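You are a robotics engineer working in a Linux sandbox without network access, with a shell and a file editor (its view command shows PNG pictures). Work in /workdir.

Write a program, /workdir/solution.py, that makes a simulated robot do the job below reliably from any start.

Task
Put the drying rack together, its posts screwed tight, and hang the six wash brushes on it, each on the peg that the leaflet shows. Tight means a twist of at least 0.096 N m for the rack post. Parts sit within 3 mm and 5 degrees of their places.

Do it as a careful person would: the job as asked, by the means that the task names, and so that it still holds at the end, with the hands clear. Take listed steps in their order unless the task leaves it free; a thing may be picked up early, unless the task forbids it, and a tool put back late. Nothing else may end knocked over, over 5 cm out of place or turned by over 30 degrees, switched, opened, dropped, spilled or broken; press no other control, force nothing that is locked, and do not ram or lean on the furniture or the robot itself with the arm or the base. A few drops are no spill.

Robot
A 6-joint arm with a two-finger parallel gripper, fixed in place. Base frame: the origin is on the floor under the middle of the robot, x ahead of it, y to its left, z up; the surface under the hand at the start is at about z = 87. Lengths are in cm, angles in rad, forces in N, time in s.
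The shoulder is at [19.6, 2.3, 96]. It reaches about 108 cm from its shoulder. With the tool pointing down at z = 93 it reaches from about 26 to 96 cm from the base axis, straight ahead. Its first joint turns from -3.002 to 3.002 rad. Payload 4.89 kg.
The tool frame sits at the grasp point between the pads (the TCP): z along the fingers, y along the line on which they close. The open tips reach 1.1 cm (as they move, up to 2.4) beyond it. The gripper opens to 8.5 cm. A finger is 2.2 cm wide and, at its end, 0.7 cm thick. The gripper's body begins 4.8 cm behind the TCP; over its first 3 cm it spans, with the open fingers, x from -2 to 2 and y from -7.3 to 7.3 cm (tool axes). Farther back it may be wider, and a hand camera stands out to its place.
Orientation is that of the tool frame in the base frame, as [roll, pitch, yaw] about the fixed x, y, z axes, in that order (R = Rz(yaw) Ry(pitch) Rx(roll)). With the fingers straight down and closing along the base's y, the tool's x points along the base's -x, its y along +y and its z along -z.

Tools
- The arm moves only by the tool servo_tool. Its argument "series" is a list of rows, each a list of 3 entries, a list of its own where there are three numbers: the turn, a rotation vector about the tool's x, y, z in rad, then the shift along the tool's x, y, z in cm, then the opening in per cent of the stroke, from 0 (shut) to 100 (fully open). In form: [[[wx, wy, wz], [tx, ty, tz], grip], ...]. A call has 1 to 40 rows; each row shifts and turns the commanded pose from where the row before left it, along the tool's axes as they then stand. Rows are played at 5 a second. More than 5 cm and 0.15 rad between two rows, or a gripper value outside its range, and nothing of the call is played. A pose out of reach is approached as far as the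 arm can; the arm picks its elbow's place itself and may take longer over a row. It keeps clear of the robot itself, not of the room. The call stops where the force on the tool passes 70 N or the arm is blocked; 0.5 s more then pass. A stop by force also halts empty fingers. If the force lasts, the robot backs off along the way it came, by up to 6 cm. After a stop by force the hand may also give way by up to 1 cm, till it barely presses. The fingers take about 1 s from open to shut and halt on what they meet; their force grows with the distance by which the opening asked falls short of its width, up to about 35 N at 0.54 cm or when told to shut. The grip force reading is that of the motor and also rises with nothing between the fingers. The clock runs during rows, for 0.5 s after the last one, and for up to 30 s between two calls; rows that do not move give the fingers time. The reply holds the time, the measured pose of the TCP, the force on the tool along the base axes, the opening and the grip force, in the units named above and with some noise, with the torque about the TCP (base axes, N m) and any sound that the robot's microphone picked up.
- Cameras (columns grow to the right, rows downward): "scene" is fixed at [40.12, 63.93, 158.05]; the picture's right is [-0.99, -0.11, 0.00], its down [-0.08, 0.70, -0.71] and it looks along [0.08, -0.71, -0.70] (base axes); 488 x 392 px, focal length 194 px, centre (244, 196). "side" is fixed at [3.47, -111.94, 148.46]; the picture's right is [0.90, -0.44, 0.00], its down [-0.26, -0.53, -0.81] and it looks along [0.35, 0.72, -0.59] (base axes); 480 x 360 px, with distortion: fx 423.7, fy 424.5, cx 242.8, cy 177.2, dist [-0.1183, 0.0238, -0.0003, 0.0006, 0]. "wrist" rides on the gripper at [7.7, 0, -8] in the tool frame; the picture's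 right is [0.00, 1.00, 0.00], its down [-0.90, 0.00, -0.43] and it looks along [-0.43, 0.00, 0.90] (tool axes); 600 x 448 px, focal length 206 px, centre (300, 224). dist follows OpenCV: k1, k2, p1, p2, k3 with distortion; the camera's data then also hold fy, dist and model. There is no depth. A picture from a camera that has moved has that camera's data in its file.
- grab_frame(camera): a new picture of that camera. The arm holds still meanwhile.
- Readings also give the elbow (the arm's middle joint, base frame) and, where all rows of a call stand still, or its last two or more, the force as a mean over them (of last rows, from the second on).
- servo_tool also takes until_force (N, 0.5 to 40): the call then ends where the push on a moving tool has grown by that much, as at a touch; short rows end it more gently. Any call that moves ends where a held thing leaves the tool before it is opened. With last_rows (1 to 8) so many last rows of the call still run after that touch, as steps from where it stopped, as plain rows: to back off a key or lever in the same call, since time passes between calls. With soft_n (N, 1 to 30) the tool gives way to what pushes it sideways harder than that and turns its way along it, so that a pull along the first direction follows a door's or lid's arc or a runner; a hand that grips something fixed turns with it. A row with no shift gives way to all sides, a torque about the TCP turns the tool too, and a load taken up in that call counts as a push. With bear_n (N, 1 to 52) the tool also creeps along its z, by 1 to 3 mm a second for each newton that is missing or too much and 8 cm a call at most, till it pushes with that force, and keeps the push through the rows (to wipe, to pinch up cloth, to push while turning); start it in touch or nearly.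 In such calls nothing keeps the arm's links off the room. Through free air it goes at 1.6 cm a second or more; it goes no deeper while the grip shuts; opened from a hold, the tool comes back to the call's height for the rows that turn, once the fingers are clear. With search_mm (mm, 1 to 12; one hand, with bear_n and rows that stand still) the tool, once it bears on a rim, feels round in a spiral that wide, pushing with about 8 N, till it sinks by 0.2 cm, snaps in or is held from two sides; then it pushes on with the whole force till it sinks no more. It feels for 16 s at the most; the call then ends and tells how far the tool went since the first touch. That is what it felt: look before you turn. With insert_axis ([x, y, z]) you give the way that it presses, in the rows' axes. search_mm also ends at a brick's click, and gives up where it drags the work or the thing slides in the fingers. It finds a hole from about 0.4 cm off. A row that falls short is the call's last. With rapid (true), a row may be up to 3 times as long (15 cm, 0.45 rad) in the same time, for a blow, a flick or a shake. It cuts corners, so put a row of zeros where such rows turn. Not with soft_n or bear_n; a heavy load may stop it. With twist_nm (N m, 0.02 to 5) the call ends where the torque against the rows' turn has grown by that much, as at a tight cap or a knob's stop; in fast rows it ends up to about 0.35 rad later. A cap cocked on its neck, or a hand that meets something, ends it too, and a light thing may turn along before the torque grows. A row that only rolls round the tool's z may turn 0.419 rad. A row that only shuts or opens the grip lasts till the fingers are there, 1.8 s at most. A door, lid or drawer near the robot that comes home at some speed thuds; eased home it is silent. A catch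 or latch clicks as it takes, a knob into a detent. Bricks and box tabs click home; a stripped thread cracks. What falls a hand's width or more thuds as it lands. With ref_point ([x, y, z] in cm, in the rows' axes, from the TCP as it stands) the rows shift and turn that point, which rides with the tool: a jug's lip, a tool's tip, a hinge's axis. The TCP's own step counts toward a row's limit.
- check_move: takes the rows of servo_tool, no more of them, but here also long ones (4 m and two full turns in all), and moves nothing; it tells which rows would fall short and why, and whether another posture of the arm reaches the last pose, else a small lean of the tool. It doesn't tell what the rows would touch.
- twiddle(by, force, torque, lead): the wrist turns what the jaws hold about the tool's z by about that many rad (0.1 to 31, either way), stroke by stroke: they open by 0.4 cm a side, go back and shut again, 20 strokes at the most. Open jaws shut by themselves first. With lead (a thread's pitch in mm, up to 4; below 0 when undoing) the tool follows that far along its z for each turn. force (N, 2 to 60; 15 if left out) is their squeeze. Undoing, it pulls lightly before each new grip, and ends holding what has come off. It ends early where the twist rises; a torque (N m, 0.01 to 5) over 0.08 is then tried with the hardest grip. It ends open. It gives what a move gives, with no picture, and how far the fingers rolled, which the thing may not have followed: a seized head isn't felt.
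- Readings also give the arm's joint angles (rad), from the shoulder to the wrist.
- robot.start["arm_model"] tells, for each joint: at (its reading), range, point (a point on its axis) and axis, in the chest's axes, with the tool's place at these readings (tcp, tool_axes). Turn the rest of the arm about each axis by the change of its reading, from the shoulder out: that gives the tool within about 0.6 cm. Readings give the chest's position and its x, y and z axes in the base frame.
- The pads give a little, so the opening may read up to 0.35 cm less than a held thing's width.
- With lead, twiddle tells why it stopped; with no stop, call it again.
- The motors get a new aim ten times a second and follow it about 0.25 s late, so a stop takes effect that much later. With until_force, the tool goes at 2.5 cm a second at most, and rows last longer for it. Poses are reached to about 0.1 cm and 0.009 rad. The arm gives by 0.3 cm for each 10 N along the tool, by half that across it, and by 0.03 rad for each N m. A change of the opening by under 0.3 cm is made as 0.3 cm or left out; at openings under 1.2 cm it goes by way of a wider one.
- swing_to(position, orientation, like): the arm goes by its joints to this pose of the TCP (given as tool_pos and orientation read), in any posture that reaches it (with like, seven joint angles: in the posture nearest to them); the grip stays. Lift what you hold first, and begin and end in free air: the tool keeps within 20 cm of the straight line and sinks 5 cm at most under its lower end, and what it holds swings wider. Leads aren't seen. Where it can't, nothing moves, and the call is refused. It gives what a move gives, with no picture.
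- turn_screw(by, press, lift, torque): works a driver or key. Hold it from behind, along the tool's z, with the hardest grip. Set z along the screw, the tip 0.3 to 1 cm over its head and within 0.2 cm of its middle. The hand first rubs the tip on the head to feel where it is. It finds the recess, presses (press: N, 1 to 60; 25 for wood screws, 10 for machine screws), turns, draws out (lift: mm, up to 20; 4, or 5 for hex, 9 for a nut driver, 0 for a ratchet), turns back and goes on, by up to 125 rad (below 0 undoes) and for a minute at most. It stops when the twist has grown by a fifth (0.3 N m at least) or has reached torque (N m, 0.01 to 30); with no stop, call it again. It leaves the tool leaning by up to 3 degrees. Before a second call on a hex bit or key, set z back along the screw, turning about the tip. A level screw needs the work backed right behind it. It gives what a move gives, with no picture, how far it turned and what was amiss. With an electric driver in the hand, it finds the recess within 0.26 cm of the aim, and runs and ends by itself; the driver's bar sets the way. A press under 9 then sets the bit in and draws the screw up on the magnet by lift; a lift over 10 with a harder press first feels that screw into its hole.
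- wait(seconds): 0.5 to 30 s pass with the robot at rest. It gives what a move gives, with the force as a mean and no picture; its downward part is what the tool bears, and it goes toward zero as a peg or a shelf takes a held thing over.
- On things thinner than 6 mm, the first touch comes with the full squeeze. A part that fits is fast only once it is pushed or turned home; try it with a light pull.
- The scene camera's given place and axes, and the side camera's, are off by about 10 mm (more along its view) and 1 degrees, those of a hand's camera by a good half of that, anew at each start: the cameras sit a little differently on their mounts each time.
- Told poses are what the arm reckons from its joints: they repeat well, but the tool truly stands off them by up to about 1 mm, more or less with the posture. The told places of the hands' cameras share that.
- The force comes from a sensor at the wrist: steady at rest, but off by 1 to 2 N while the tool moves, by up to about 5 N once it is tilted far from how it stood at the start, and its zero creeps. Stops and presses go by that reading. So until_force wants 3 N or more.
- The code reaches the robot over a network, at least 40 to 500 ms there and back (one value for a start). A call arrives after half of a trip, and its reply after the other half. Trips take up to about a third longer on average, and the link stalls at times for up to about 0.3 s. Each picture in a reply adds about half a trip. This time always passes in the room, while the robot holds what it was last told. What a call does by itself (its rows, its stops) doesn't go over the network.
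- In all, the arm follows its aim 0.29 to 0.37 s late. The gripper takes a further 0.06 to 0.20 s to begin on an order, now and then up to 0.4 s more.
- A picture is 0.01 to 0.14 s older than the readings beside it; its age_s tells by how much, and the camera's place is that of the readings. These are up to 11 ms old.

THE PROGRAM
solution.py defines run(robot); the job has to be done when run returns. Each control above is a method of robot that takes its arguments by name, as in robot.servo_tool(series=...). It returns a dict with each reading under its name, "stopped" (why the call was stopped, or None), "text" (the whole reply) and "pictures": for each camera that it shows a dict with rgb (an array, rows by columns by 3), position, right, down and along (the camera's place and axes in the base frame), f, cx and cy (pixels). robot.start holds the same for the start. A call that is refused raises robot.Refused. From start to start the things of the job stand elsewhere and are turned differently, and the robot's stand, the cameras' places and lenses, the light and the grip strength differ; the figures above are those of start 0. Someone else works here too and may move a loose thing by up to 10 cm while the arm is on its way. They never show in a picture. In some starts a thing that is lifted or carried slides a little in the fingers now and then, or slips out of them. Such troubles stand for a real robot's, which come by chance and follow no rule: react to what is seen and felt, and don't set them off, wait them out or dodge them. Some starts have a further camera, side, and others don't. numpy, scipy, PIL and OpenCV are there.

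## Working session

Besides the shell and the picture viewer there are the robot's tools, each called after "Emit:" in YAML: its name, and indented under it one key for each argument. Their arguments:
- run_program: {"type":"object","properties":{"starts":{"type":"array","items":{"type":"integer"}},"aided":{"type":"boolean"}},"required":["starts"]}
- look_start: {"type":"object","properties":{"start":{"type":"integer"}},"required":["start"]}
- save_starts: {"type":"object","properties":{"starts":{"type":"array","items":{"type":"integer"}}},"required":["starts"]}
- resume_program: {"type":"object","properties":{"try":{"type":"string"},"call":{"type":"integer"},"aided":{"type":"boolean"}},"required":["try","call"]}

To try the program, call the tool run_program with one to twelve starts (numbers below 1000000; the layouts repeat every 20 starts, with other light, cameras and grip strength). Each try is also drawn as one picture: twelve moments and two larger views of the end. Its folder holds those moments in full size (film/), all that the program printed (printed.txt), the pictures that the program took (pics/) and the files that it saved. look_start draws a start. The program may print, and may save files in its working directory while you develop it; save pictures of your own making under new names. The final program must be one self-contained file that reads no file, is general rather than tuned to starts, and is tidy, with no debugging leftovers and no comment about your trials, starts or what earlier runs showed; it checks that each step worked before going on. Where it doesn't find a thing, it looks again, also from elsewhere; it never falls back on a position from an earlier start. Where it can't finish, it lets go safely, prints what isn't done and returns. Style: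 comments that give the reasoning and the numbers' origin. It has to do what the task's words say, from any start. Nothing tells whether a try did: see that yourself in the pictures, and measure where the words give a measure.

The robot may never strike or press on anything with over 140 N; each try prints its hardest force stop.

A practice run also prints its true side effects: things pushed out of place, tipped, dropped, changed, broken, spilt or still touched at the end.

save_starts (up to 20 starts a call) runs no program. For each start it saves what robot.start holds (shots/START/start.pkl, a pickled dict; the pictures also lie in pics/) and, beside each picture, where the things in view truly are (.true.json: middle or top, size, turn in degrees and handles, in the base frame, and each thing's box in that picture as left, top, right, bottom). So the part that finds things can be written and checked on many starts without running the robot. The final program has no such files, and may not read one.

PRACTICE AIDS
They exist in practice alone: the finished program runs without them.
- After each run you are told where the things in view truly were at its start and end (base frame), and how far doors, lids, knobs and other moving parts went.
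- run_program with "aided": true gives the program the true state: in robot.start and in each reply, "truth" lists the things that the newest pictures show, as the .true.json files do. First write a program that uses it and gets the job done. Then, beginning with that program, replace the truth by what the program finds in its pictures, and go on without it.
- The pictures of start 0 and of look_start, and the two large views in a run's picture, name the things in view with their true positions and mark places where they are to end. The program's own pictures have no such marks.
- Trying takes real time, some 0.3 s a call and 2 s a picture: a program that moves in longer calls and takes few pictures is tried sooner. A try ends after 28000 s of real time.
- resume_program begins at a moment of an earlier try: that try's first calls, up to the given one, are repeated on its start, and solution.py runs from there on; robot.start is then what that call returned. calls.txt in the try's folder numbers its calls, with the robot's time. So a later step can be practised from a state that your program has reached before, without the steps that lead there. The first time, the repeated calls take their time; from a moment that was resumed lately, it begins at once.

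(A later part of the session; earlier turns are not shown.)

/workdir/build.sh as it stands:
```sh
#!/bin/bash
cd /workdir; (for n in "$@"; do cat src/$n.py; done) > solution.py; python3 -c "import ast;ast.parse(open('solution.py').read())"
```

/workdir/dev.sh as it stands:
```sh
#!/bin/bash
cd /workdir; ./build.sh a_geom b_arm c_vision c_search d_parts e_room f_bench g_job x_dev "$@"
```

```bash
cd /workdir && cat src/f_bench.py src/x_dev.py
```

```text
# ---------------------------------------------------------------------------------------------
# The bench: what is known to be where, how to get about, and how to look for things.
# ---------------------------------------------------------------------------------------------
# A doubt of a pose is four numbers: sideways and up in cm, tilt and turn in rad. One view tells
# little about depth, so a thing whose height is known is fitted in its plane only.
IN_PLANE = (0.4, 0.0, 0.0, 0.04)
TABLE = 87.0  # the height that the task gives; a touch finds it exactly


def raised(T, height):
    return shift(z=height) @ T


class Thing:
    def __init__(self, part):
        self.part = part
        self.T = None  # where it was last seen
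        self.lost = True  # it isn't known to be there now
        self.seat = None  # its pose in the base's axes, once it is seen in its place
        self.tight = False  # of a post: the twist was felt

    @property
    def middle(self):
        return apply(self.T, self.part.middle)


class Bench:
    def __init__(self, robot):
        self.robot, self.arm = robot, Arm(robot)
        self.lens = None
        self.base, self.rail, self.holder = Thing(BASE), Thing(RAIL), Thing(HOLDER)
        self.dishes, self.posts = [Thing(DISH), Thing(DISH)], [Thing(POST), Thing(POST)]
        self.brushes = [Thing(part) for part in BRUSHES]
        self.things = [self.base, *self.posts, self.holder, *self.dishes, self.rail, *self.brushes]
        self.held = self.grip = self.hold = None  # the thing in the hand, and the tool in its axes
        # The desk's axes are those of the base as first found, with y toward the leaflet. Until
        # then the whole table counts as filled to the leaflet's height, 26.5 cm.
        self.desk = shift(z=TABLE)
        self.fixtures = [block((-200, -200, -50), (200, 200, 27.5), self.desk)]
        self.rest_bars = {}

    @property
    def table(self):
        return self.desk[2, 3]

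    def inward(self, place):
        """The heading from a place to the arm's foot: the camera's easiest side."""
        return bearing(self.arm.chain.foot[:2] - place[:2])

    def outward(self, place, angle):
        """The turn that leans the fingers at a place away from the foot, and so brings the wrist nearer."""
        return spin(apply(spin(Z, self.inward(place)), Y), angle)

    def from_front(self, place):
        """The side, counted from the inward one, that is the desk's front."""
        return wrap(heading(self.desk) - np.pi / 2 - self.inward(place))

    # Getting about.

    def blocks(self, *without):
        return [one for thing in self.things if thing.T is not None and thing not in without
                for one in thing.part.blocks(thing.T)]

    def room(self, *without, width=None, loaded=True):
        """The room without some things; leaving out the base leaves out what sits on it."""
        if self.base in without:
            without += tuple(thing for thing in self.things if thing.seat is not None)
        load = frame_points(self.held.part.blocks(inv(self.hold))) if self.held and loaded else None
        blocks = self.fixtures + sum(self.rest_bars.values(), []) + self.blocks(self.held, *without)
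        return Room(self.arm, blocks, load, width)

    def way_to(self, goal):
        foot = self.arm.chain.foot
        middle = bearing(goal[:3, 3] + self.arm.aim[:3, 3] - 2 * foot)
        stations = [apply(self.desk, (0, -12, 0))[:2], foot[:2] + 50 * np.array([np.cos(middle), np.sin(middle)])]
        return self.room().path(self.arm.aim, goal, self.table + np.array([6, 8, 11, 15, 20, 25, 31]), stations)

    def travel(self, goal, **pace):
        way = self.way_to(goal)
        if way is None:
            raise Trouble("no clear way leads to %s" % np.round(goal[:3, 3]))
        self.arm.go(*way, **pace)

    # Looking.

    def snap(self):
        picture = self.robot.grab_frame(camera="wrist")["pictures"]["wrist"]
        if self.lens is None:
            self.lens = Lens(inv(self.arm.T) @ told_camera(picture))
        # The picture's axes are given more finely than the tool's angles.
        hand = pose(self.arm.T[:3, 3], (told_camera(picture) @ inv(self.lens.told))[:3, :3])
        if self.held:
            self.held.T = hand @ inv(self.hold)
        return View(picture, hand, self.arm.width, self.lens)

    def view_from(self, goal):
        """A view from this pose, or from as near to it as an empty hand gets. None if no way leads there."""
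        way = self.way_to(goal)
        if way is None:
            return None
        try:
            self.arm.go(*way)
        except Trouble:
            if self.held:
                raise
        return self.snap()

    def look(self, target, distance, sides, tilt=0.0, most=1):
        """Views of a place from the first `most` of these sides that the arm can get to. The
        sides count from the inward one; where the arm is too short, the hand leans outward."""
        views, inward = [], self.inward(target)
        for side in sides:
            room = self.room()
            turns = (self.outward(target, away) @ hand_turn(inward + side, tilt) for away in (0.0, 0.2, 0.4, 0.6))
            poses = (gaze(self.lens.mount, target, turn, distance) for turn in turns)
            taken = (self.view_from(T) for T in poses if room.gap(T, raised(T, -2)) > 2.0)
            views += itertools.islice(filter(None, taken), 1)
            if len(views) == most:
                break
        return views

    def measure(self, thing, T, views, doubt, pivot=None):
        """Fit a thing near T. The doubt holds about its middle, or, as six numbers, in the axes
        of a given pivot. Posts that are screwed on count as part of the base."""
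        part, table = thing.part, thing.part.edges.table
        if thing is self.base:
            see_through = [post for post in self.posts if post.seat is not None]
            table = np.vstack([table] + [moved(post.seat, POST.edges.table) for post in see_through])
        else:
            see_through = [other for other in self.things if other.lost and other is not self.base]
        if pivot is None:
            pivot, doubt = pose(part.middle, T[:3, :3].T), np.array(doubt)[[0, 0, 1, 2, 2, 3]]
        screens = self.blocks(thing, *see_through)
        views = [view.behind(screens) for view in views]
        found = fit(Edges(moved(inv(pivot), table)), T @ pivot, views, doubt)
        found.T = found.T @ inv(pivot)
        paint = apply(found.T, part.paint)
        agree = [one for view in views
                 for one in part.likeness(tone(view.colours(paint)) - view.wood)[view.shows(paint)]]
        found.likeness = np.sum(agree) / max(len(agree), 4)
        return found

    def follow(self, thing, T, views, doubts, pivot=None):
        """Fit a thing under ever wider doubts. It counts as having moved farther only if that
        fits clearly better: the fits of a thing that stood still differ by up to 0.07."""
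        best = None
        for doubt in doubts:
            found = self.measure(thing, T, views, doubt, pivot)
            if best is None or found.score > best.score + 0.08:
                best = found
        return best

    def settle(self, thing, T):
        """Note where a thing is. What sits on the base goes with it, and a brush that lies at
        the rest's height tells where the rest's bars are."""
        thing.T, thing.lost = T, False
        if thing.seat is not None:
            thing.seat = inv(self.base.T) @ T
        for other in self.things:
            if thing is self.base and other.seat is not None:
                other.T = T @ other.seat
        if thing in self.brushes and lean(T) < 0.03 and abs(T[2, 3] - self.table - ON_REST) < 0.15:
            self.rest_bars.setdefault(thing, [block(low, high, T) for low, high in REST_BARS])

    def plausible(self, thing, T):
        """On the desk, not one of the leaflet's drawings, and not in the place of its twin."""
        middle = apply(T, thing.part.middle)
        x, y, _ = apply(inv(self.desk), middle)
        twins = [other for other in self.things if other.part is thing.part and other is not thing and not other.lost]
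        return (-55 < x < 35 and -35 < y < (5.5 if abs(x) < 18 else 28)
                and all(norm((twin.middle - middle)[:2]) > 1.7 for twin in twins))

    def spot(self, thing, views, centre, half, rests, doubt=IN_PLANE):
        """The fits that a search of these views leads to, best first. A rest of None is upright."""
        fits = []
        for rest in rests:
            if rest is None:
                places = search_standing(0.99, self.table + 4, self.table + 16, views, centre, half)
                guesses = [shift(x, y, self.table + HOLDER_TOP) for x, y in places]
            else:
                guesses = search_lying(thing.part, raised(rest, self.table), views, centre, half)
            guesses = [T for T in guesses if self.plausible(thing, T)][:6]
            fits += [self.measure(thing, T, views, doubt) for T in guesses]
        return sorted((found for found in fits if self.plausible(thing, found.T)), key=lambda found: -found.merit)

    # Finding the desk, and the camera's true place.

    def sight_base(self, view, centre, half):
        """The base as one view shows it, while the camera's place is still in doubt."""
        guesses = search_lying(BASE, shift(z=self.table), [view], centre, half)[:4]
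        fits = []
        for T in guesses + [self.base.T] * (not self.base.lost):
            T = self.measure(self.base, T, [view], (1.2, 2.0, 0.015, 0.03)).T
            fits.append(self.measure(self.base, T, [view], (0.1, 0.1, 0.1, 0.01, 0.01, 0.01), np.eye(4)))
        return max([found for found in fits if found.count > 200], key=lambda found: found.merit, default=Fit(None))

    def sweep(self, direction):
        """A view outward from 50 cm off the foot, high over whatever stands on the table."""
        place = self.arm.chain.foot * (1, 1, 0) + (50 * np.cos(direction), 50 * np.sin(direction), self.table + 31)
        return self.view_from(pose(place) @ hand_turn(direction + np.pi, -0.35))

    def find_desk(self):
        foot = self.arm.chain.foot
        first = bearing(self.arm.T[:3, 3] - foot)
        self.base.lost = True
        for swing in (0.0, 0.5, -0.5, 1.0, -1.0, 1.5, -1.5, 2.0, -2.0):
            view = self.sweep(first + swing)
            if view is None:
                continue
            eye, along = view.camera[:3, 3], view.camera[:3, 2]
            found = self.sight_base(view, eye + along * (self.table - eye[2]) / along[2], 45)
            if found.merit > 0.45:
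                view = self.sweep(bearing(found.T[:3, 3] - foot)) or view
                found = self.sight_base(view, found.T[:3, 3], 20)
            if found.merit > 0.55:
                break
        else:
            raise Trouble("the rack's base is nowhere to be seen")
        # Bare table shows in front of the base, and the leaflet behind it.
        T = level(*found.T[:2, 3], self.table, heading(found.T))
        patch = box(np.linspace(-12, 12, 25), np.linspace(-20, -7, 14), (0,))

        def woodiness(desk):
            places = apply(desk, patch)
            hue = (tone(view.colours(places)) - view.wood)[view.shows(places), 1:]
            return np.sum(norm(hue, axis=1) < 0.07) / max(len(hue), 20)

        self.set_desk(max((T, T @ spin(Z, np.pi)), key=woodiness))
        self.settle(self.base, T)
        self.calibrate_camera()

    def set_desk(self, desk):
        """Box in the table, the wall and the leaflet, which leans back at 53 degrees from just
        behind the base. Until the survey, all to the left of the base counts as high as a post."""
        self.desk = desk
        self.fixtures = [block((-200, -32, -50), (200, 40, 0), desk), block((-200, 28, 0), (200, 60, 100), desk),
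                         block((-27, 0, -20), (27, 36, 0), desk @ shift(y=6) @ spin(X, np.radians(53))),
                         block((-55, -14, 0), (-16, 30, 20.5), desk)]

    def calibrate_camera(self):
        """Sight the base from several sides, tilts and distances; from afar first, as the
        camera's error may put the base 3 cm from where it seems to be."""
        base, views = self.base, []
        for distance, tilt, sides, most in ((32, 0.0, (0, 1.6, -1.6, 0.9, -0.9), 3), (28, 0.45, (0.3, -0.8, 1.2), 1),
                                            (18, 0.0, (-1.2, 1.2, 0, 2.0, -2.0), 2), (18, 0.45, (0.8, -0.5, 0), 1),
                                            (20, -0.25, (0, 0.8, -0.8), 1)):
            new = self.look(base.middle - 3 * self.desk[:3, 1], distance, sides, tilt, most)
            sightings = [(view, self.sight_base(view, base.middle, 16)) for view in new]
            sightings = self.sight_again(views, 0.4) + [pair for pair in sightings if pair[1].merit > 0.55]
            views = [view for view, _ in sightings]
            if len(sightings) >= 2:
                last = sightings[-1][1].T
                self.settle(base, calibrate(self.lens, level(*last[:2, 3], base.T[2, 3], heading(last)), sightings)[0])
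                self.desk = raised(self.desk, base.T[2, 3] - self.table)
        self.lens.doubt_px = 4
        sightings = self.sight_again(views, 0.2)
        T, agreeing = calibrate(self.lens, base.T, sightings) if len(sightings) >= 5 else (None, 0)
        if agreeing < 5:
            self.lens, self.desk = Lens(self.lens.told), raised(self.desk, TABLE - self.table)
            raise Trouble("only %d views of the base agree" % agreeing)
        self.settle(base, T)
        self.set_desk(T if T[:3, 1] @ self.desk[:3, 1] > 0 else T @ spin(Z, np.pi))
        # The views leave the height in doubt by 0.2 cm, and with it the camera's own; a touch doesn't.
        self.settle(base, calibrate(self.lens, raised(T, self.touch_base()), sightings, 0.01)[0])
        self.set_desk(base.T if base.T[:3, 1] @ self.desk[:3, 1] > 0 else base.T @ spin(Z, np.pi))

    def sight_again(self, views, doubt):
        fits = [fit(BASE.edges, self.base.T, [view], np.repeat([doubt, doubt / 40], 3)) for view in views]
        return [(view, found) for view, found in zip(views, fits) if found.merit > 0.55]

    def touch_base(self):
        """How much higher than it looks a light touch finds the base's top, between the studs."""
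        tips = tip_reach(self.arm.fingers(1.4))
        place = apply(self.base.T, (0, STUDS[0][1], BASE_TOP + tips))
        room, poses = self.room(), (pose(place) @ hand_turn(self.inward(place) + side) for side in ROUND)
        at = next((T for T in poses if room.gap(raised(T, 1.5), raised(T, 4)) > 1.0), None)
        if at is None:
            return 0.0
        self.travel(raised(at, 1.5))
        touched = self.arm.feel(raised(at, -0.8), 4.0, stride=0.15)
        higher = self.arm.T[2, 3] - at[2, 3]
        self.arm.go(raised(at, 4))
        if not touched or higher > 0.7:
            raise Trouble("the base's top is not felt where it is seen")
        return higher

    # Finding the things.

    def overview(self, side=0.0):
        """Views of the desk's middle and of its left, from 40 cm and from the front."""
        views = []
        for place, swing in (((-2, -10, 0), 0.0), ((-26, -8, 0), 0.0), ((-18, -6, 0), -1.0)):
            target = apply(self.desk, place)
            front = self.from_front(target) + swing + side
            views += self.look(target, 40, (front, front + 0.5, front - 0.5, 0.0))
        return views

    def review(self, views, centre, half):
        """Check the loose things that these views show, and search them for those that are missing."""
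        loose = [thing for thing in self.things if thing.seat is None and thing not in (self.base, self.held)]
        for thing in loose:
            if not thing.lost:
                found = self.measure(thing, thing.T, views, IN_PLANE)
                thing.lost = found.count > 100 and not found.good
        for thing in loose:
            if thing.lost:
                rest = None if thing in self.posts else shift(z=ON_REST) if thing in self.brushes else np.eye(4)
                fits = self.spot(thing, views, centre, half, [rest])
                if fits and fits[0].merit > 0.52:
                    self.settle(thing, fits[0].T)

    def survey(self):
        self.review(self.overview(), apply(self.desk, (-12, -8, 0)), 36)
        for post in self.posts:
            if post.lost:
                self.find(post)
        # Behind the posts, 6 cm or more from them, stands a jar that is 18 cm high.
        behind = max(apply(inv(self.desk), post.middle)[1] for post in self.posts) + 5.0
        self.fixtures[-1] = block((-55, behind, 0), (-22, 30, 18.2), self.desk)
        for twins in (self.dishes, self.posts):
            twins.sort(key=lambda thing: np.inf if thing.lost else thing.middle @ self.desk[:3, 0])

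    def find(self, thing):
        """Look for a thing that may not be where it was: first round there, then all over the desk."""
        part = thing.part
        rests = [raised(rest, z) for rest in part.rests for z in (0.0, 1.3)] + [None] * (part is POST)
        loose = 0.0 if thing is self.base else 1.0  # the base always lies flat on the table
        for attempt in range(4):
            if attempt % 2 == 0 and thing.T is not None:
                centre, half = np.r_[thing.middle[:2], self.table], 22
                views = self.look(centre, 34, np.array([0.8, -0.8, 0, 0.4, -0.4]) + 0.3 * attempt, -0.1, 2)
            else:
                centre, half = apply(self.desk, (-10, -5, 0)), 42
                views = self.overview(0.35 * (attempt - 1))
            if not views:
                continue
            fits = []
            if thing.T is not None:
                doubts = [(far, far * loose, 0.1 * far * loose, 0.1 * far) for far in (0.5, 1.2)]
                fits = [self.follow(thing, thing.T, views, doubts)]
            if not fits or fits[0].merit < 0.58:
                fits += self.spot(thing, views, centre, half, rests, (0.6, 0.8 * loose, 0.1 * loose, 0.05))
            for guess in sorted((found for found in fits if found.merit > 0.3), key=lambda found: -found.merit)[:2]:
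                thing.T = guess.T
                tilt = -0.25 if thing.middle[2] < self.table + 5 else -0.5
                close = self.look(thing.middle, 22, (0.8, -0.8, 0, 1.6, -1.6), tilt, 2) or views
                found = self.measure(thing, guess.T, views + close, (0.5, 0.8 * loose, 0.2 * loose, 0.05))
                found = self.measure(thing, found.T, close, (0.2, 0.2 * loose, 0.05 * loose, 0.02))
                if found.merit > 0.5:
                    self.settle(thing, self.levelled(thing, found, close).T)
                    return self.review(views, centre, half)
        raise Missing("the %s is nowhere to be seen" % part.name)

    def levelled(self, thing, found, views):
        """The same fit with the thing lying flat or standing upright, unless that fits worse."""
        middle = pose(apply(found.T, thing.part.middle))
        for rest in [np.eye(4), *thing.part.rests]:
            up = found.T[:3, :3] @ rest[2, :3]
            if up[2] > 0.97 and thing is not self.base:
                T = middle @ spin(unit(np.cross(up, Z)), np.arccos(min(up[2], 1))) @ inv(middle) @ found.T
                flat = self.measure(thing, T, views, (0.15, 0.15, 0.0, 0.02))
                if flat.merit > found.merit - 0.03:
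                    return flat
        return found


import pickle, time as _time
np.set_printoptions(precision=3, suppress=True, linewidth=220)
LOG = []; NOTES = []
def _dev():
    global run
    calls = [0]
    class Spy:
        def __init__(self, robot):
            self._r = robot; self.start = robot.start; self.Refused = robot.Refused
        def __getattr__(self, name):
            f = getattr(self._r, name)
            def g(**k):
                r = f(**k); calls[0] += 1
                if r.get('truth') is not None: Spy.truth = r['truth']
                if name != 'grab_frame':
                    odd = [(a, str(b)[:120]) for a, b in r.items() if not a.startswith('stopped') and a not in ('text','pictures','truth','time','tool_pos','orientation','contact_force','ft_torque','grip_width','finger_force','joint angles','elbow','chest position','chest axes',"joints allow a turn about the tool's z of") and 'mean' not in a]
                    print('    #%d %s t%.0f' % (calls[0], name[:5], r['time']), len(k.get('series', [])), {a: b for a, b in k.items() if a not in ('series', 'insert_axis')} or '', r['tool_pos'], 'F', r['contact_force'], 'w', r['grip_width'], (r.get('stopped') or '')[:70], odd or '')
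                return r
            return g
    Spy.truth = None
    snap, measure, attempt, offset = Bench.snap, Bench.measure, Job.attempt, Job.offset
    def snap2(self):
        v = snap(self); v.n = len(LOG); v.truth = Spy.truth
        LOG.append(dict(call=calls[0], jpg=cv2.imencode('.png', v.rgb.astype(np.uint8))[1], f=v.f, centre=v.centre, hand=v.hand, width=v.width, truth=Spy.truth, mount=self.lens.mount, told=self.lens.told,
                        state=[(t.T, t.lost, t.seat) for t in self.things], desk=self.desk, fixtures=list(self.fixtures), held=self.things.index(self.held) if self.held else None, hold=self.hold,
                        grip=vars(self.grip) if self.grip else None, doubt_px=self.lens.doubt_px))
        print('    #%d view %d' % (calls[0], v.n))
        return v
    def measure2(self, thing, T, views, doubt, pivot=None):
        f = measure(self, thing, T, views, doubt, pivot)
        if not quiet[0]:
            print('      fit %s v%s s%.2f l%.2f n%d' % (thing.part.name, [v.n for v in views], f.support, f.likeness, f.count), 'step', step_between(T, f.T), 'mid', apply(f.T, thing.part.middle))
        return f
    quiet = [0]
    def hush(name):
        old = getattr(Bench, name)
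        def new(self, *a, **k):
            quiet[0] += 1; t0 = _time.process_time()
            try: r = old(self, *a, **k)
            finally: quiet[0] -= 1
            rs = r if isinstance(r, list) else [r]
            print('      %s %s cpu %.1f' % (name, a[0].part.name if name == 'spot' else '', _time.process_time() - t0), *['[%s s%.2f l%.2f n%d]' % (f.T[:3, 3].round(1), f.support, f.likeness, f.count) for f in rs[:3] if f.T is not None])
            return r
        setattr(Bench, name, new)
    hush('spot'); hush('sight_base')
    def attempt2(self, name, *step):
        print('==', name, '#%d' % calls[0], 'cpu %.0f' % _time.process_time())
        def spy(*a):
            try: step[0](*a)
            except Trouble as t: NOTES.append('#%d %s: %s' % (calls[0], name, t)); raise
        r = attempt(self, name, spy, *step[1:])
        if name.startswith('find'): print('   mount', step_between(self.lens.told, self.lens.mount), 'desk', self.desk[:3, 3], np.degrees(heading(self.desk)))
        return r
    def offset2(self, host, seat):
        o = offset(self, host, seat); print('      offset', o); return o
    Bench.snap, Bench.measure, Job.attempt, Job.offset = snap2, measure2, attempt2, offset2
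    plain = run
    def run(robot):
        try: plain(Spy(robot))
        finally:
            pickle.dump(LOG, open('log.pkl', 'wb')); print('.' * 1500); print('\n'.join(NOTES)); print('cpu %.0f' % _time.process_time())
_dev()
```

```bash
cd /workdir && cat src/g_job.py
```

```text
# ---------------------------------------------------------------------------------------------
# Handling: taking a thing, bringing it to its seat, and letting go.
# ---------------------------------------------------------------------------------------------
class Handler(Bench):
    """A berth is a list of poses that a thing is to go through, the last being its seat."""

    def drawn_back(self, T, distance):
        """The pose drawn back along the fingers. Where the arm is too short for that, the hand leans."""
        back = T @ shift(z=-distance)
        for away in (0.0, 0.1, 0.2):
            leaning = pose(back[:3, 3]) @ self.outward(back[:3, 3], away) @ pose(turn=back[:3, :3])
            q = self.arm.chain.joints(leaning)
            if q is not None and q[2] > 0.4:
                break
        return leaning

    def free_grips(self, thing, T, grips):
        """The grips that the hand can take on a thing at T; tight ones come last."""
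        grips = [grip for grip in grips if (T @ grip.T)[2, 2] < -0.6]  # from above, within 53 degrees
        rooms = {width: self.room(thing, width=width, loaded=False) for width in {grip.opening for grip in grips}}
        gaps = [min(rooms[grip.opening].gap(T @ grip.T, self.drawn_back(T @ grip.T, grip.clear)), 0.4) for grip in grips]
        return [grips[k] for k in np.argsort(np.negative(gaps), kind="stable") if gaps[k] > 0.12]

    def berth_for(self, thing, grip, hold, berths, reserve=0.0):
        """The first of the berths at which the hand has room to bring the thing and to draw back."""
        room = self.room(thing, width=grip.opening, loaded=False)
        room.reserve = reserve
        for k, berth in enumerate(berths):
            hands = [T @ hold for T in berth]
            if room.gap(*hands, self.drawn_back(hands[-1], grip.clear)) > reserve:
                return k
        return None

    def serving(self, thing, grips, berths):
        """The grips that serve at a berth; first those that leave play for a slide in the fingers."""
        return (grip for reserve in (0.1, 0.02) for grip in grips
                if self.berth_for(thing, grip, grip.T, berths, reserve) is not None)

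    def take(self, thing, berths, grips=None):
        """Grip a thing, if possible in a way that serves at a berth, after a last close look."""
        name, free = thing.part.name, self.free_grips(thing, thing.T, grips or thing.part.grips)
        for grip in itertools.chain(self.serving(thing, free, berths), free):
            if abs(self.arm.width - grip.opening) > 0.25:
                self.arm.fingers(grip.opening)
            way = self.way_to(self.drawn_back(thing.T @ grip.T, grip.clear))
            if way:
                break
        else:
            thing.lost = True
            raise Trouble("the fingers can't get at the %s" % name)
        self.arm.go(*way)
        found = self.measure(thing, thing.T, [self.snap()], IN_PLANE)
        if not found.good:
            thing.lost = True
            raise Trouble("the %s is not where it was" % name)
        self.settle(thing, found.T)
        at = thing.T @ grip.T
        if self.room(thing, width=grip.opening).gap(at) < 0.05:
            raise Trouble("the %s lies too close to something for this grip" % name)
        thing.lost, thing.tight = True, False  # until it is in the hand: a failed grip may shift it
        self.arm.go(self.drawn_back(at, grip.clear - 1.0), stride=1.0)
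        if self.arm.feel(at, 6.0, stride=0.5) and apart(self.arm.T, at) > 0.3:
            raise Trouble("the fingers met something %.1f cm before the %s" % (apart(self.arm.T, at), name))
        width = self.arm.fingers(grip.shut)
        if abs(width - grip.width) > 0.35:
            self.arm.fingers(grip.opening)
            raise Trouble("the fingers shut to %.1f cm on the %s" % (width, name))
        self.held, self.grip, self.hold = thing, grip, inv(thing.T) @ self.arm.T
        thing.lost = False

    def lift(self, height):
        self.arm.go(raised(self.arm.aim, height), stride=0.7)

    def open_hand(self):
        self.held.T, self.held.lost, self.held = self.arm.T @ inv(self.hold), True, None
        self.arm.fingers(self.grip.opening)

    def let_go(self):
        self.open_hand()
        self.arm.go(self.drawn_back(self.arm.aim, self.grip.clear), stride=1.0)

    def regard_held(self, view):
        """See how the thing sits in the fingers: it can slide along the pads and turn between them."""
        doubts = [(0.15, 0.06, 0.05, 0.006, 0.015, 0.01)]
        doubts += [(far, 0.1, far, 0.015, 0.2 * far, 0.02) for far in (0.5, 1.2, 2.5)]
        found = self.follow(self.held, view.hand @ inv(self.hold), [view], doubts, self.hold @ shift(z=1.5))
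        if found.score < 0.4:
            name = self.held.part.name
            self.set_down()
            raise Trouble("the %s can't be made out in the fingers" % name)
        self.held.T, self.hold = found.T, inv(found.T) @ view.hand

    def regard_host(self, host, views):
        """See where the base stands now, or the rail, which rocks a little on its pins."""
        doubts = [(0.25, 0, 0, 0.02), (1.0, 0, 0, 0.08)] if host is self.base else [(0.15, 0.1, 0.04, 0.01)]
        found = self.follow(host, host.T, views, doubts)
        if found.good:
            self.settle(host, found.T)
        return found.good

    def bring(self, thing, host, seats, stand_offs, lift, low_over=None):
        """Bring a thing to the last stand-off before one of its seats on the host, and return that
        seat. At each stand-off one view shows both the thing and the host, so that the errors of
        the camera and of the arm cancel."""
        def berths():
            return [[host.T @ shift(*offset) @ seat for offset in [*stand_offs, (0, 0, 0)]] for seat in seats]

        if not self.held:
            self.take(thing, berths())
            self.lift(lift)
        k = self.berth_for(thing, self.grip, self.hold, berths())
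        if k is None:
            self.set_down(lambda T: any(self.serving(thing, self.free_grips(thing, T, thing.part.grips), berths())))
            raise Trouble("the %s has to be taken another way" % thing.part.name)
        if low_over is not None and (self.arm.T @ inv(self.hold))[2, 3] < self.table + 6:
            # Carry it low over the table, and raise it only in front of the rack.
            via = self.base.T @ low_over @ self.hold
            if self.room().gap(via) > 0.5 and self.way_to(via):
                self.travel(via)
        last = len(stand_offs) - 1
        for stage in [*range(last + 1), last, last]:
            self.travel(berths()[k][stage] @ self.hold)
            view = self.snap()
            self.regard_held(view)
            if not self.regard_host(host, [view]):
                self.base.lost = True
                raise Trouble("the %s is not where it was" % host.part.name)
            error = step_between(berths()[k][stage], thing.T)
            if stage == last and norm(error[:3]) < 0.25 and norm(error[3:]) < 0.03:
                break
        self.arm.go(berths()[k][last] @ self.hold, stride=0.5)
        # The arm's least turn, 0.009 rad, moves a post's foot by 0.13 cm: make up for it by a shift.
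        for _ in range(2):
            error = np.array(stand_offs[last]) - self.offset(host, seats[k])
            if norm(error) > 0.07:
                self.arm.go(pose(host.T[:3, :3] @ error) @ self.arm.aim)
        return seats[k]

    def offset(self, host, seat):
        """Where the held thing is, from its seat, in the host's axes."""
        return (inv(host.T) @ self.arm.T @ inv(self.hold))[:3, 3] - seat[:3, 3]

    def lower(self, seat, enough):
        """Lower the held thing onto its seat on the base, by feel. If it stops higher than `enough`
        it bears on a rim: then rub it round in small circles till it drops in, or take it up again."""
        start, high = self.arm.aim, self.offset(self.base, seat)[2]
        bottom = raised(start, -high - 0.5)
        for radius in (0.0, 0.14, 0.28):
            if radius:
                pressed = raised(start, self.arm.T[2, 3] - start[2, 3] - 0.17)  # the arm gives this much at 5 N
                self.arm.play([shift(x, y) @ pressed for x, y in circle(0, 0, radius)[::2]] + [pressed])
            self.arm.feel(bottom, 9.0, stride=0.2)
            high = self.offset(self.base, seat)[2]
            if high < enough:
                return
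        self.arm.go(start, stride=0.5)
        raise Trouble("the %s stopped %.1f cm over its seat" % (self.held.part.name, high))

    def set_down(self, serves=lambda T: True):
        """Lay the held thing on a free patch of table, if possible in a pose that serves."""
        part, room = self.held.part, self.room()
        poses = [self.desk @ level(x, y, 0, yaw + np.pi / 2) @ pose(-apply(rest, part.middle) * (1, 1, 0)) @ rest
                 for rest in (*part.rests, np.eye(4)) for y in (-13, -17, -10, -20)
                 for x in (0, -5, 5, -10, 10) for yaw in ROUND]
        hands = [raised(T, 0.7) @ self.hold for T in poses]  # the tips may touch first
        roomy = [T for T, hand in zip(poses, hands) if room.gap(hand, raised(hand, 3), hand @ shift(z=-5)) > 1.2]
        for T in itertools.chain(filter(serves, roomy), roomy):
            way = self.way_to(raised(T, 3) @ self.hold)
            if way:
                self.arm.go(*way)
                self.arm.feel(raised(T, -1.0) @ self.hold, 4.0)
                return self.let_go()
        raise Trouble("there is no room to lay the %s down" % part.name)

    def recover(self):
        """After trouble: note if the held thing is gone, and bring empty fingers clear."""
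        self.arm.aim = self.arm.T.copy()
        if self.held and (self.arm.emptied or self.arm.width < self.grip.width - 0.35):
            self.open_hand()
        room, back = self.room(), self.drawn_back(self.arm.aim, 5.0)
        if not self.held and room.gap(self.arm.aim) < 1.0 and room.gaps(back)[0] is not None:
            self.arm.go(back, stride=1.0)

    def empty_hand(self):
        """Put down what the hand still holds: on a free patch, or else on whatever lies below it."""
        try:
            if self.held:
                self.set_down()
        except Trouble:
            self.recover()
            if self.held:
                self.arm.feel(raised(self.arm.aim, self.table - self.arm.aim[2, 3]), 4.0, stride=0.5)
                self.let_go()


# ---------------------------------------------------------------------------------------------
# The job.
# ---------------------------------------------------------------------------------------------
TWIST = 0.15  # N m: half as much again as is asked, since the wrist's reading is off by up to 0.03
EYE_PLAY = 0.3  # cm by which a brush's eye hangs below the middle of its peg

# Seats in the base's axes.
DISH_SEATS = [shift(x, y, RECESS_FLOOR) for x, y in RECESSES]
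POST_SEATS = [shift(x, y, BASE_TOP) for x, y in STUDS]
RAIL_SEAT = shift(0, STUDS[0][1], BASE_TOP + POST_SHOULDER)
# Seats in the rail's axes: eye up, flat side to the front, and half way along the peg, as in the
# leaflet. The brushes' weight tips the rail, which swings them back a little: hence the 0.07 cm.
BRUSH_SEATS = [pose((x, -RAIL_HALF - PEG_LENGTH / 2 - 0.07, PEG_HEIGHT), np.c_[Z, -X, -Y]) for x in PEGS]


class Job(Handler):
    def know(self, thing):
        """Make sure of the base's place, and of this thing's."""
        for one in (self.base, thing):
            if one.lost:
                self.find(one)

    def seated(self, thing, place, slack):
        """Whether a thing, where it was last seen, is in this place; if so, that is noted."""
        if thing.seat is None and thing is not self.held and not thing.lost:
            if thing.part.astray(thing.T, place) < slack:
                thing.seat = inv(self.base.T) @ place
        return thing.seat is not None

    def confirm(self, thing, host, seat, views, slack, doubt=IN_PLANE):
        """Check in these views that a thing that was just let go is on its seat on the host."""
        self.regard_host(host, views)
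        found = self.measure(thing, host.T @ seat, views, doubt)
        if found.good:
            self.settle(thing, found.T)
        if not self.seated(thing, host.T @ seat, slack):
            thing.lost = True
            raise Trouble("the %s is not seen in its place" % thing.part.name)

    # The base.

    def shortfall(self, T):
        """By how much the farther stud of a base at T is out of reach for a hand that points down
        and brings the post."""
        chain = self.arm.chain
        far = max(norm(apply(T, (*stud, 0))[:2] - chain.foot[:2]) for stud in STUDS)
        return far - chain.radius(self.table + STUD_TOP + 1.0 + POST.grips[0].T[2, 3])

    def workable(self, T):
        """Whether, with the base at T, the hand would get at the dishes and the rail, and then,
        with the rack built, at the brushes."""
        def grips(thing):
            return self.free_grips(thing, thing.T, thing.part.grips)

        places = [thing.T for thing in self.things]
        self.settle(self.base, T)
        fine = all(thing.seat is not None or thing.lost or len(grips(thing)) > 3 for thing in (*self.dishes, self.rail))
        for thing, seat in zip((*self.dishes, *self.posts, self.rail), (*DISH_SEATS, *POST_SEATS, RAIL_SEAT)):
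            thing.T = T @ seat
        fine = fine and all(brush.lost or any(self.serving(brush, grips(brush), [[self.rail.T @ seat]]))
                            for brush, seat in zip(self.brushes, BRUSH_SEATS))
        for thing, place in zip(self.things, places):
            thing.T = place
        return fine

    def best_stand(self, sliding):
        """The nearest place for the base where it faces the front, leaves room for the fingers
        round the other things, and has its studs in reach. If it is to slide, the way must be free."""
        now, room = inv(self.desk) @ self.base.T, self.room(self.base, loaded=False)

        def gap(T):
            return room.distances(frame_points(BASE.blocks(self.desk @ T)[:1]))[3:].min()

        def cost(T):
            return (apart(T, now) + 10 * abs(np.sin(heading(T) - heading(now)))
                    + 20 * max(self.shortfall(self.desk @ T) + 0.6, 0) + 6 * max(2.2 - gap(T), 0))

        # The leaflet may stand askew by a quarter: the more to a side, the more to the front.
        stands = [level(x, y, 0, yaw) for x in np.arange(-10, 11.0) for y in np.arange(-14, 0.1, 0.5)
                  for yaw in np.arange(-3, 4) * 0.1 if y <= -0.25 * abs(x) - 12.2 * abs(yaw) - 0.4]
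        least = min(0.7, gap(now)) - 0.1
        for T in sorted(stands, key=cost):
            between = [now @ nudge(step_between(now, T) * s) for s in np.linspace(0, 1, 8)[1:-1]] if sliding else []
            if gap(T) > 0.7 and all(gap(step) > least for step in between) and self.workable(self.desk @ T):
                return self.desk @ T
        return self.desk

    def turn_base(self):
        """The brushes can't be hung from the leaflet's side, so the recesses must face the front."""
        base = self.base
        self.know(base)
        if self.held is not base and base.T[:3, 1] @ self.desk[:3, 1] > 0.8:
            return
        goal = self.best_stand(False)
        if not self.held:
            self.take(base, [[raised(goal, 3.7), goal]])
            self.lift(3.7)
        self.travel(raised(goal, 3.7) @ self.hold, stride=1.5, swing=0.08)
        self.arm.feel(raised(goal, -0.6) @ self.hold, 12.0)  # the base weighs 10 N
        self.leave_base()

    def draw_base(self):
        """Slide the base, with its dishes, nearer if a stud is out of reach."""
        base = self.base
        for _ in range(3):
            if self.held:
                self.leave_base()
            self.know(base)
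            if self.shortfall(base.T) < 0.5 or any(post.tight for post in self.posts):
                return
            goal = self.best_stand(True)
            if self.shortfall(goal) > self.shortfall(base.T) - 0.5:
                return
            self.take(base, [[goal]], FILLED_BASE_GRIPS)
            self.arm.feel(goal @ self.hold, 30.0, stride=0.5)
            self.leave_base()

    def leave_base(self):
        base = self.base
        self.let_go()
        self.settle(base, level(*base.T[:2, 3], self.table, heading(base.T)))
        if not self.regard_host(base, self.look(base.middle, 20, (0, 0.8, -0.8))):
            base.lost = True
            raise Trouble("the base is not where it was put")

    # The parts, in the leaflet's order.

    def put_dish(self, k):
        dish, seat = self.dishes[k], DISH_SEATS[k]
        self.know(dish)
        if self.seated(dish, self.base.T @ seat, 0.3):
            return
        seats = sorted((seat, seat @ spin(Z, np.pi)), key=lambda T: -(self.base.T @ T)[:3, 0] @ dish.T[:3, 0])
        self.lower(self.bring(dish, self.base, seats, [(0, 0, 1.6)], 2.0), 0.3)
        self.let_go()
        self.confirm(dish, self.base, seat, [self.snap()], 0.3)

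    def put_post(self, k):
        post, seat = self.posts[k], POST_SEATS[k]
        self.know(post)
        if post.tight and self.seated(post, self.base.T @ seat, 0.3):
            return
        # Before it is screwed, the post rests 0.45 cm over its seat; on top of the stud, 1.25 cm.
        if self.held or POST.astray(post.T, self.base.T @ raised(seat, 0.3)) > 1.2:
            seats = [seat @ spin(Z, turn - np.pi / 2) for turn in ROUND]
            self.lower(self.bring(post, self.base, seats, [(0, 0, 2.2)], 3.0), 0.85)
            if lean(self.arm.T @ DOWN) > 0.04:
                self.let_go()
                raise Trouble("the post stands on its stud, and has to be taken from above")
        else:
            self.take(post, [], POST.grips[:len(ROUND)])
        self.screw(post, self.base.T @ seat)
        views = self.look(apply(post.T, (0, 0, 10)), 24, (0.5, -0.5, 0, 1.0, -1.0), -0.6)
        self.confirm(post, self.base, seat, views, 0.3, (0.4, 0, 0, 0))

    def screw(self, post, stud):
        """Centre the hand over the stud, and turn the post that it holds there until it is tight."""
        post.T, post.lost, self.held = stud, True, None
        self.arm.fingers(2.8)
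        self.arm.go(level(*stud[:2, 3], self.arm.aim[2, 3], heading(self.arm.aim)) @ DOWN, stride=0.5)
        for _ in range(2):  # the thread has four turns of 1 mm, and a call rolls three
            self.arm.adopt(self.robot.twiddle(by=31, force=25, torque=TWIST, lead=1.0))
            post.tight = "torque asked" in self.arm.stopped
            if post.tight:
                break
        self.arm.fingers(3.6)
        self.arm.go(self.drawn_back(self.arm.aim, stud[2, 3] + POST_TOP + 3.8 - self.arm.aim[2, 3]), stride=1.0)
        if not post.tight:
            raise Trouble("the post does not come tight")

    def put_rail(self):
        rail, seat = self.rail, RAIL_SEAT
        self.know(rail)
        if self.seated(rail, self.base.T @ seat, 0.3):
            return
        self.bring(rail, self.base, [seat], [(0, -4.0, 2.8), (0, 0, 2.8)], 2.0, shift(0, -11, 2.5))
        self.lower(seat, 0.3)
        self.let_go()
        self.confirm(rail, self.base, seat, [self.snap()], 0.3)

    def hang_brush(self, k):
        brush, rail, seat = self.brushes[k], self.rail, BRUSH_SEATS[k]
        hung = raised(seat, -EYE_PLAY)
        self.know(brush)
        if self.seated(brush, rail.T @ hung, 0.7):
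            return
        self.bring(brush, rail, [seat], [(0, -3.6, 0), (0, -2.5, 0)], 2.0, level(PEGS[k] / 2, -7.0, 3.0, np.pi / 2))
        start = self.arm.aim
        self.arm.feel(pose(-self.offset(rail, seat)[1] * rail.T[:3, 1]) @ start, 3.0, stride=0.2)
        if self.offset(rail, seat)[1] < -0.3:
            self.arm.go(start, stride=0.5)
            raise Trouble("the %s met the peg's knob" % brush.part.name)
        self.arm.go(raised(self.arm.aim, 0.07 - EYE_PLAY), stride=0.1)
        self.let_go()
        self.confirm(brush, rail, hung, [self.snap()], 0.7, (0.4, 0.05, 0.04, 0.1))

    def inspect(self):
        """Look the rack over from two sides, with the hand well clear of it. What is not seen in
        its place is to be done again."""
        target = apply(self.base.T, (0, 0, 11))
        front = self.from_front(target)
        views = sum((self.look(target, 27, front + side * np.array([1, 0.5, 1.6, 0]), -0.6) for side in (0.45, -0.45)), [])
        self.regard_host(self.base, views)
        for thing in self.things:
            if thing.seat is not None:
                found = self.measure(thing, thing.T, views, (0.3, 0.2, 0.03, 0.03))
                if found.count > 60 and (found.score < 0.45 or thing.part.astray(found.T, thing.T) > 0.5):
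                    thing.seat, thing.lost = None, True

    def attempt(self, name, step, *details):
        """Try a step until it works. Each try begins with what is known by then."""
        for count in range(10):
            try:
                if count:
                    self.recover()
                step(*details)
                return True
            except (Trouble, self.robot.Refused, np.linalg.LinAlgError) as trouble:
                print("%s: %s" % (name, trouble))
                if isinstance(trouble, Missing):
                    break
        return False

    def assemble(self):
        """Go through the leaflet's steps. Only a brush can be left out without harm to the rest."""
        frame = [("turn the base", self.turn_base), ("left dish", self.put_dish, 0), ("right dish", self.put_dish, 1),
                 ("draw the base near", self.draw_base), ("right post", self.put_post, 1),
                 ("left post", self.put_post, 0), ("rail", self.put_rail)]
        for step in frame + [(part.name, self.hang_brush, k) for k, part in enumerate(BRUSHES)]:
            if not self.attempt(*step):
                self.attempt("let go", self.empty_hand)
                if step in frame:
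                    return

    def work(self):
        parts = [*self.dishes, *self.posts, self.rail, *self.brushes]
        if self.attempt("find the desk", self.find_desk) and self.attempt("survey", self.survey):
            for _ in range(3):
                self.assemble()
                self.attempt("inspect", self.inspect)
                if all(thing.seat is not None for thing in parts):
                    break
        missing = [thing.part.name for thing in parts if thing.seat is None]
        print("Not in place: %s." % ", ".join(missing) if missing else "The rack is built, and the brushes hang on it.")


def run(robot):
    Job(robot).work()
```

```bash
cd /workdir && ./dev.sh && cat tools/log.py tools/t19.py && ls runs | tail -20 && ls runs/017_start0
```

```text
from dev import *
L=load('a_geom','b_arm','c_vision','c_search','d_parts','e_room','f_bench','g_job'); globals().update(L)
class Fake:
    def __init__(s,start): s.start=start
def open_log(run,start=None):
    import re
    run=glob.glob('/workdir/runs/%s*'%run)[0]
    G=pickle.load(open(run+'/log.pkl','rb'))
    n=int(re.search(r'start(\d+)',run).group(1))%20
    job=Job(Fake(pickle.load(open('/workdir/shots/%d/start.pkl'%n,'rb'))))
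    job.lens=Lens(G[0]['told']); job.G=G
    return job
def view_of(job,n):
    g=job.G[n]
    v=View(dict(rgb=cv2.imdecode(g['jpg'],1),f=g['f'],cx=g['centre'][0]+.5,cy=g['centre'][1]+.5),g['hand'],g['width'],job.lens); v.n=n; v.truth=g['truth']
    return v
def restore(job,n):
    g=job.G[n]
    job.lens.mount=g['mount']; job.lens.doubt_px=g['doubt_px']; job.desk=g['desk']; job.fixtures=list(g['fixtures'])
    for t,(T,lost,seat) in zip(job.things,g['state']): t.T,t.lost,t.seat=T,lost,seat
    job.held=job.things[g['held']] if g['held'] is not None else None; job.hold=g['hold']
    if g['grip']:
        job.grip=Grip((0,0,0),1,1); vars(job.grip).update(g['grip'])
    job.arm.T=g['hand'].copy(); job.arm.aim=g['hand'].copy(); job.arm.width=g['width']
    return view_of(job,n)
def show(job,v,things,**k):
    return draw(L,v.behind([]),[],**k) if not things else _show(job,v,things,**k)
def _show(job,view,things,k=3,pad=20,label=None,gamma=1,crop=True):
    im=cv2.resize(np.clip(255*(view.rgb[:,:,::-1]/255)**gamma,0,255).astype(np.uint8),None,fx=k,fy=k,interpolation=cv2.INTER_CUBIC); allp=[]
    for th in things:
        th,T=th if isinstance(th,tuple) else (th,th.T)
        v=view.behind(job.blocks(th,*[o for o in job.things if o.lost]))
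        t=Trace(th.part.edges,T,v,3)
        if not t.count: continue
        o,s=t.nearest(0.7); allp.append(t.uv)
        for p,oo,ss in zip(t.uv,o,s):
            cv2.circle(im,tuple(np.rint(((p+0.5)*k-0.5)*8).astype(int)),7,(0,255,0) if abs(oo)<0.6 and ss>0.3 else (255,0,255),-1,cv2.LINE_AA,3)
    if crop and allp:
        p=np.vstack(allp); a=np.maximum(p.min(0)-pad,0).astype(int)*k; b=(p.max(0)+pad).astype(int)*k
        im=im[a[1]:b[1],a[0]:b[0]].copy()
    cv2.putText(im,label or 'v%d'%view.n,(5,18),0,.55,(0,255,255),2)
    return im
from log import *
for run in sys.argv[1:]:
    job=open_log(run); print(run)
    last={}
    for n,g in enumerate(job.G):
        T={t['name']:t for t in g['truth'] or []}
        if 'peg rail' not in T or T['peg rail']['centre'][2]<105: continue
        r=T['peg rail']; R=level(*r['centre'],np.radians(r['yaw']))
        st=job.G[min(n+1,len(job.G)-1)]['state']
        Rm=st[job.things.index(job.rail)][0]
        R=level(*r['centre'],heading(Rm))
        out=[]
        for k,b in enumerate(job.brushes):
            t=T.get(b.part.name.replace(' ',' wash '))
            if t and t['centre'][2]>95:
                p=apply(inv(R),t['centre'])-(PEGS[k],-1.2,-0.29-(t['size'][2]/2-.94))
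                out.append('%s%s %5.2f %5.2f %5.2f y%d t%d'%('*' if g['held']==job.things.index(b) else ' ',b.part.name[:3],*p,t['yaw']-r['yaw'],t['tilt']))
        print(n,'rail',r['centre'],r['tilt'],'|'.join(out))
011_start12
011_start13
011_start2
011_start3
011_start5
011_start6
011_start9
012_start13
013_start18
014_start23
014_start25
014_start30
014_start35
014_start36
014_start37
015_start0
016_start0
017_start0
017_start16
017_start5
calls.txt
film
film.png
log.pkl
pics
printed.txt
solution.py
```

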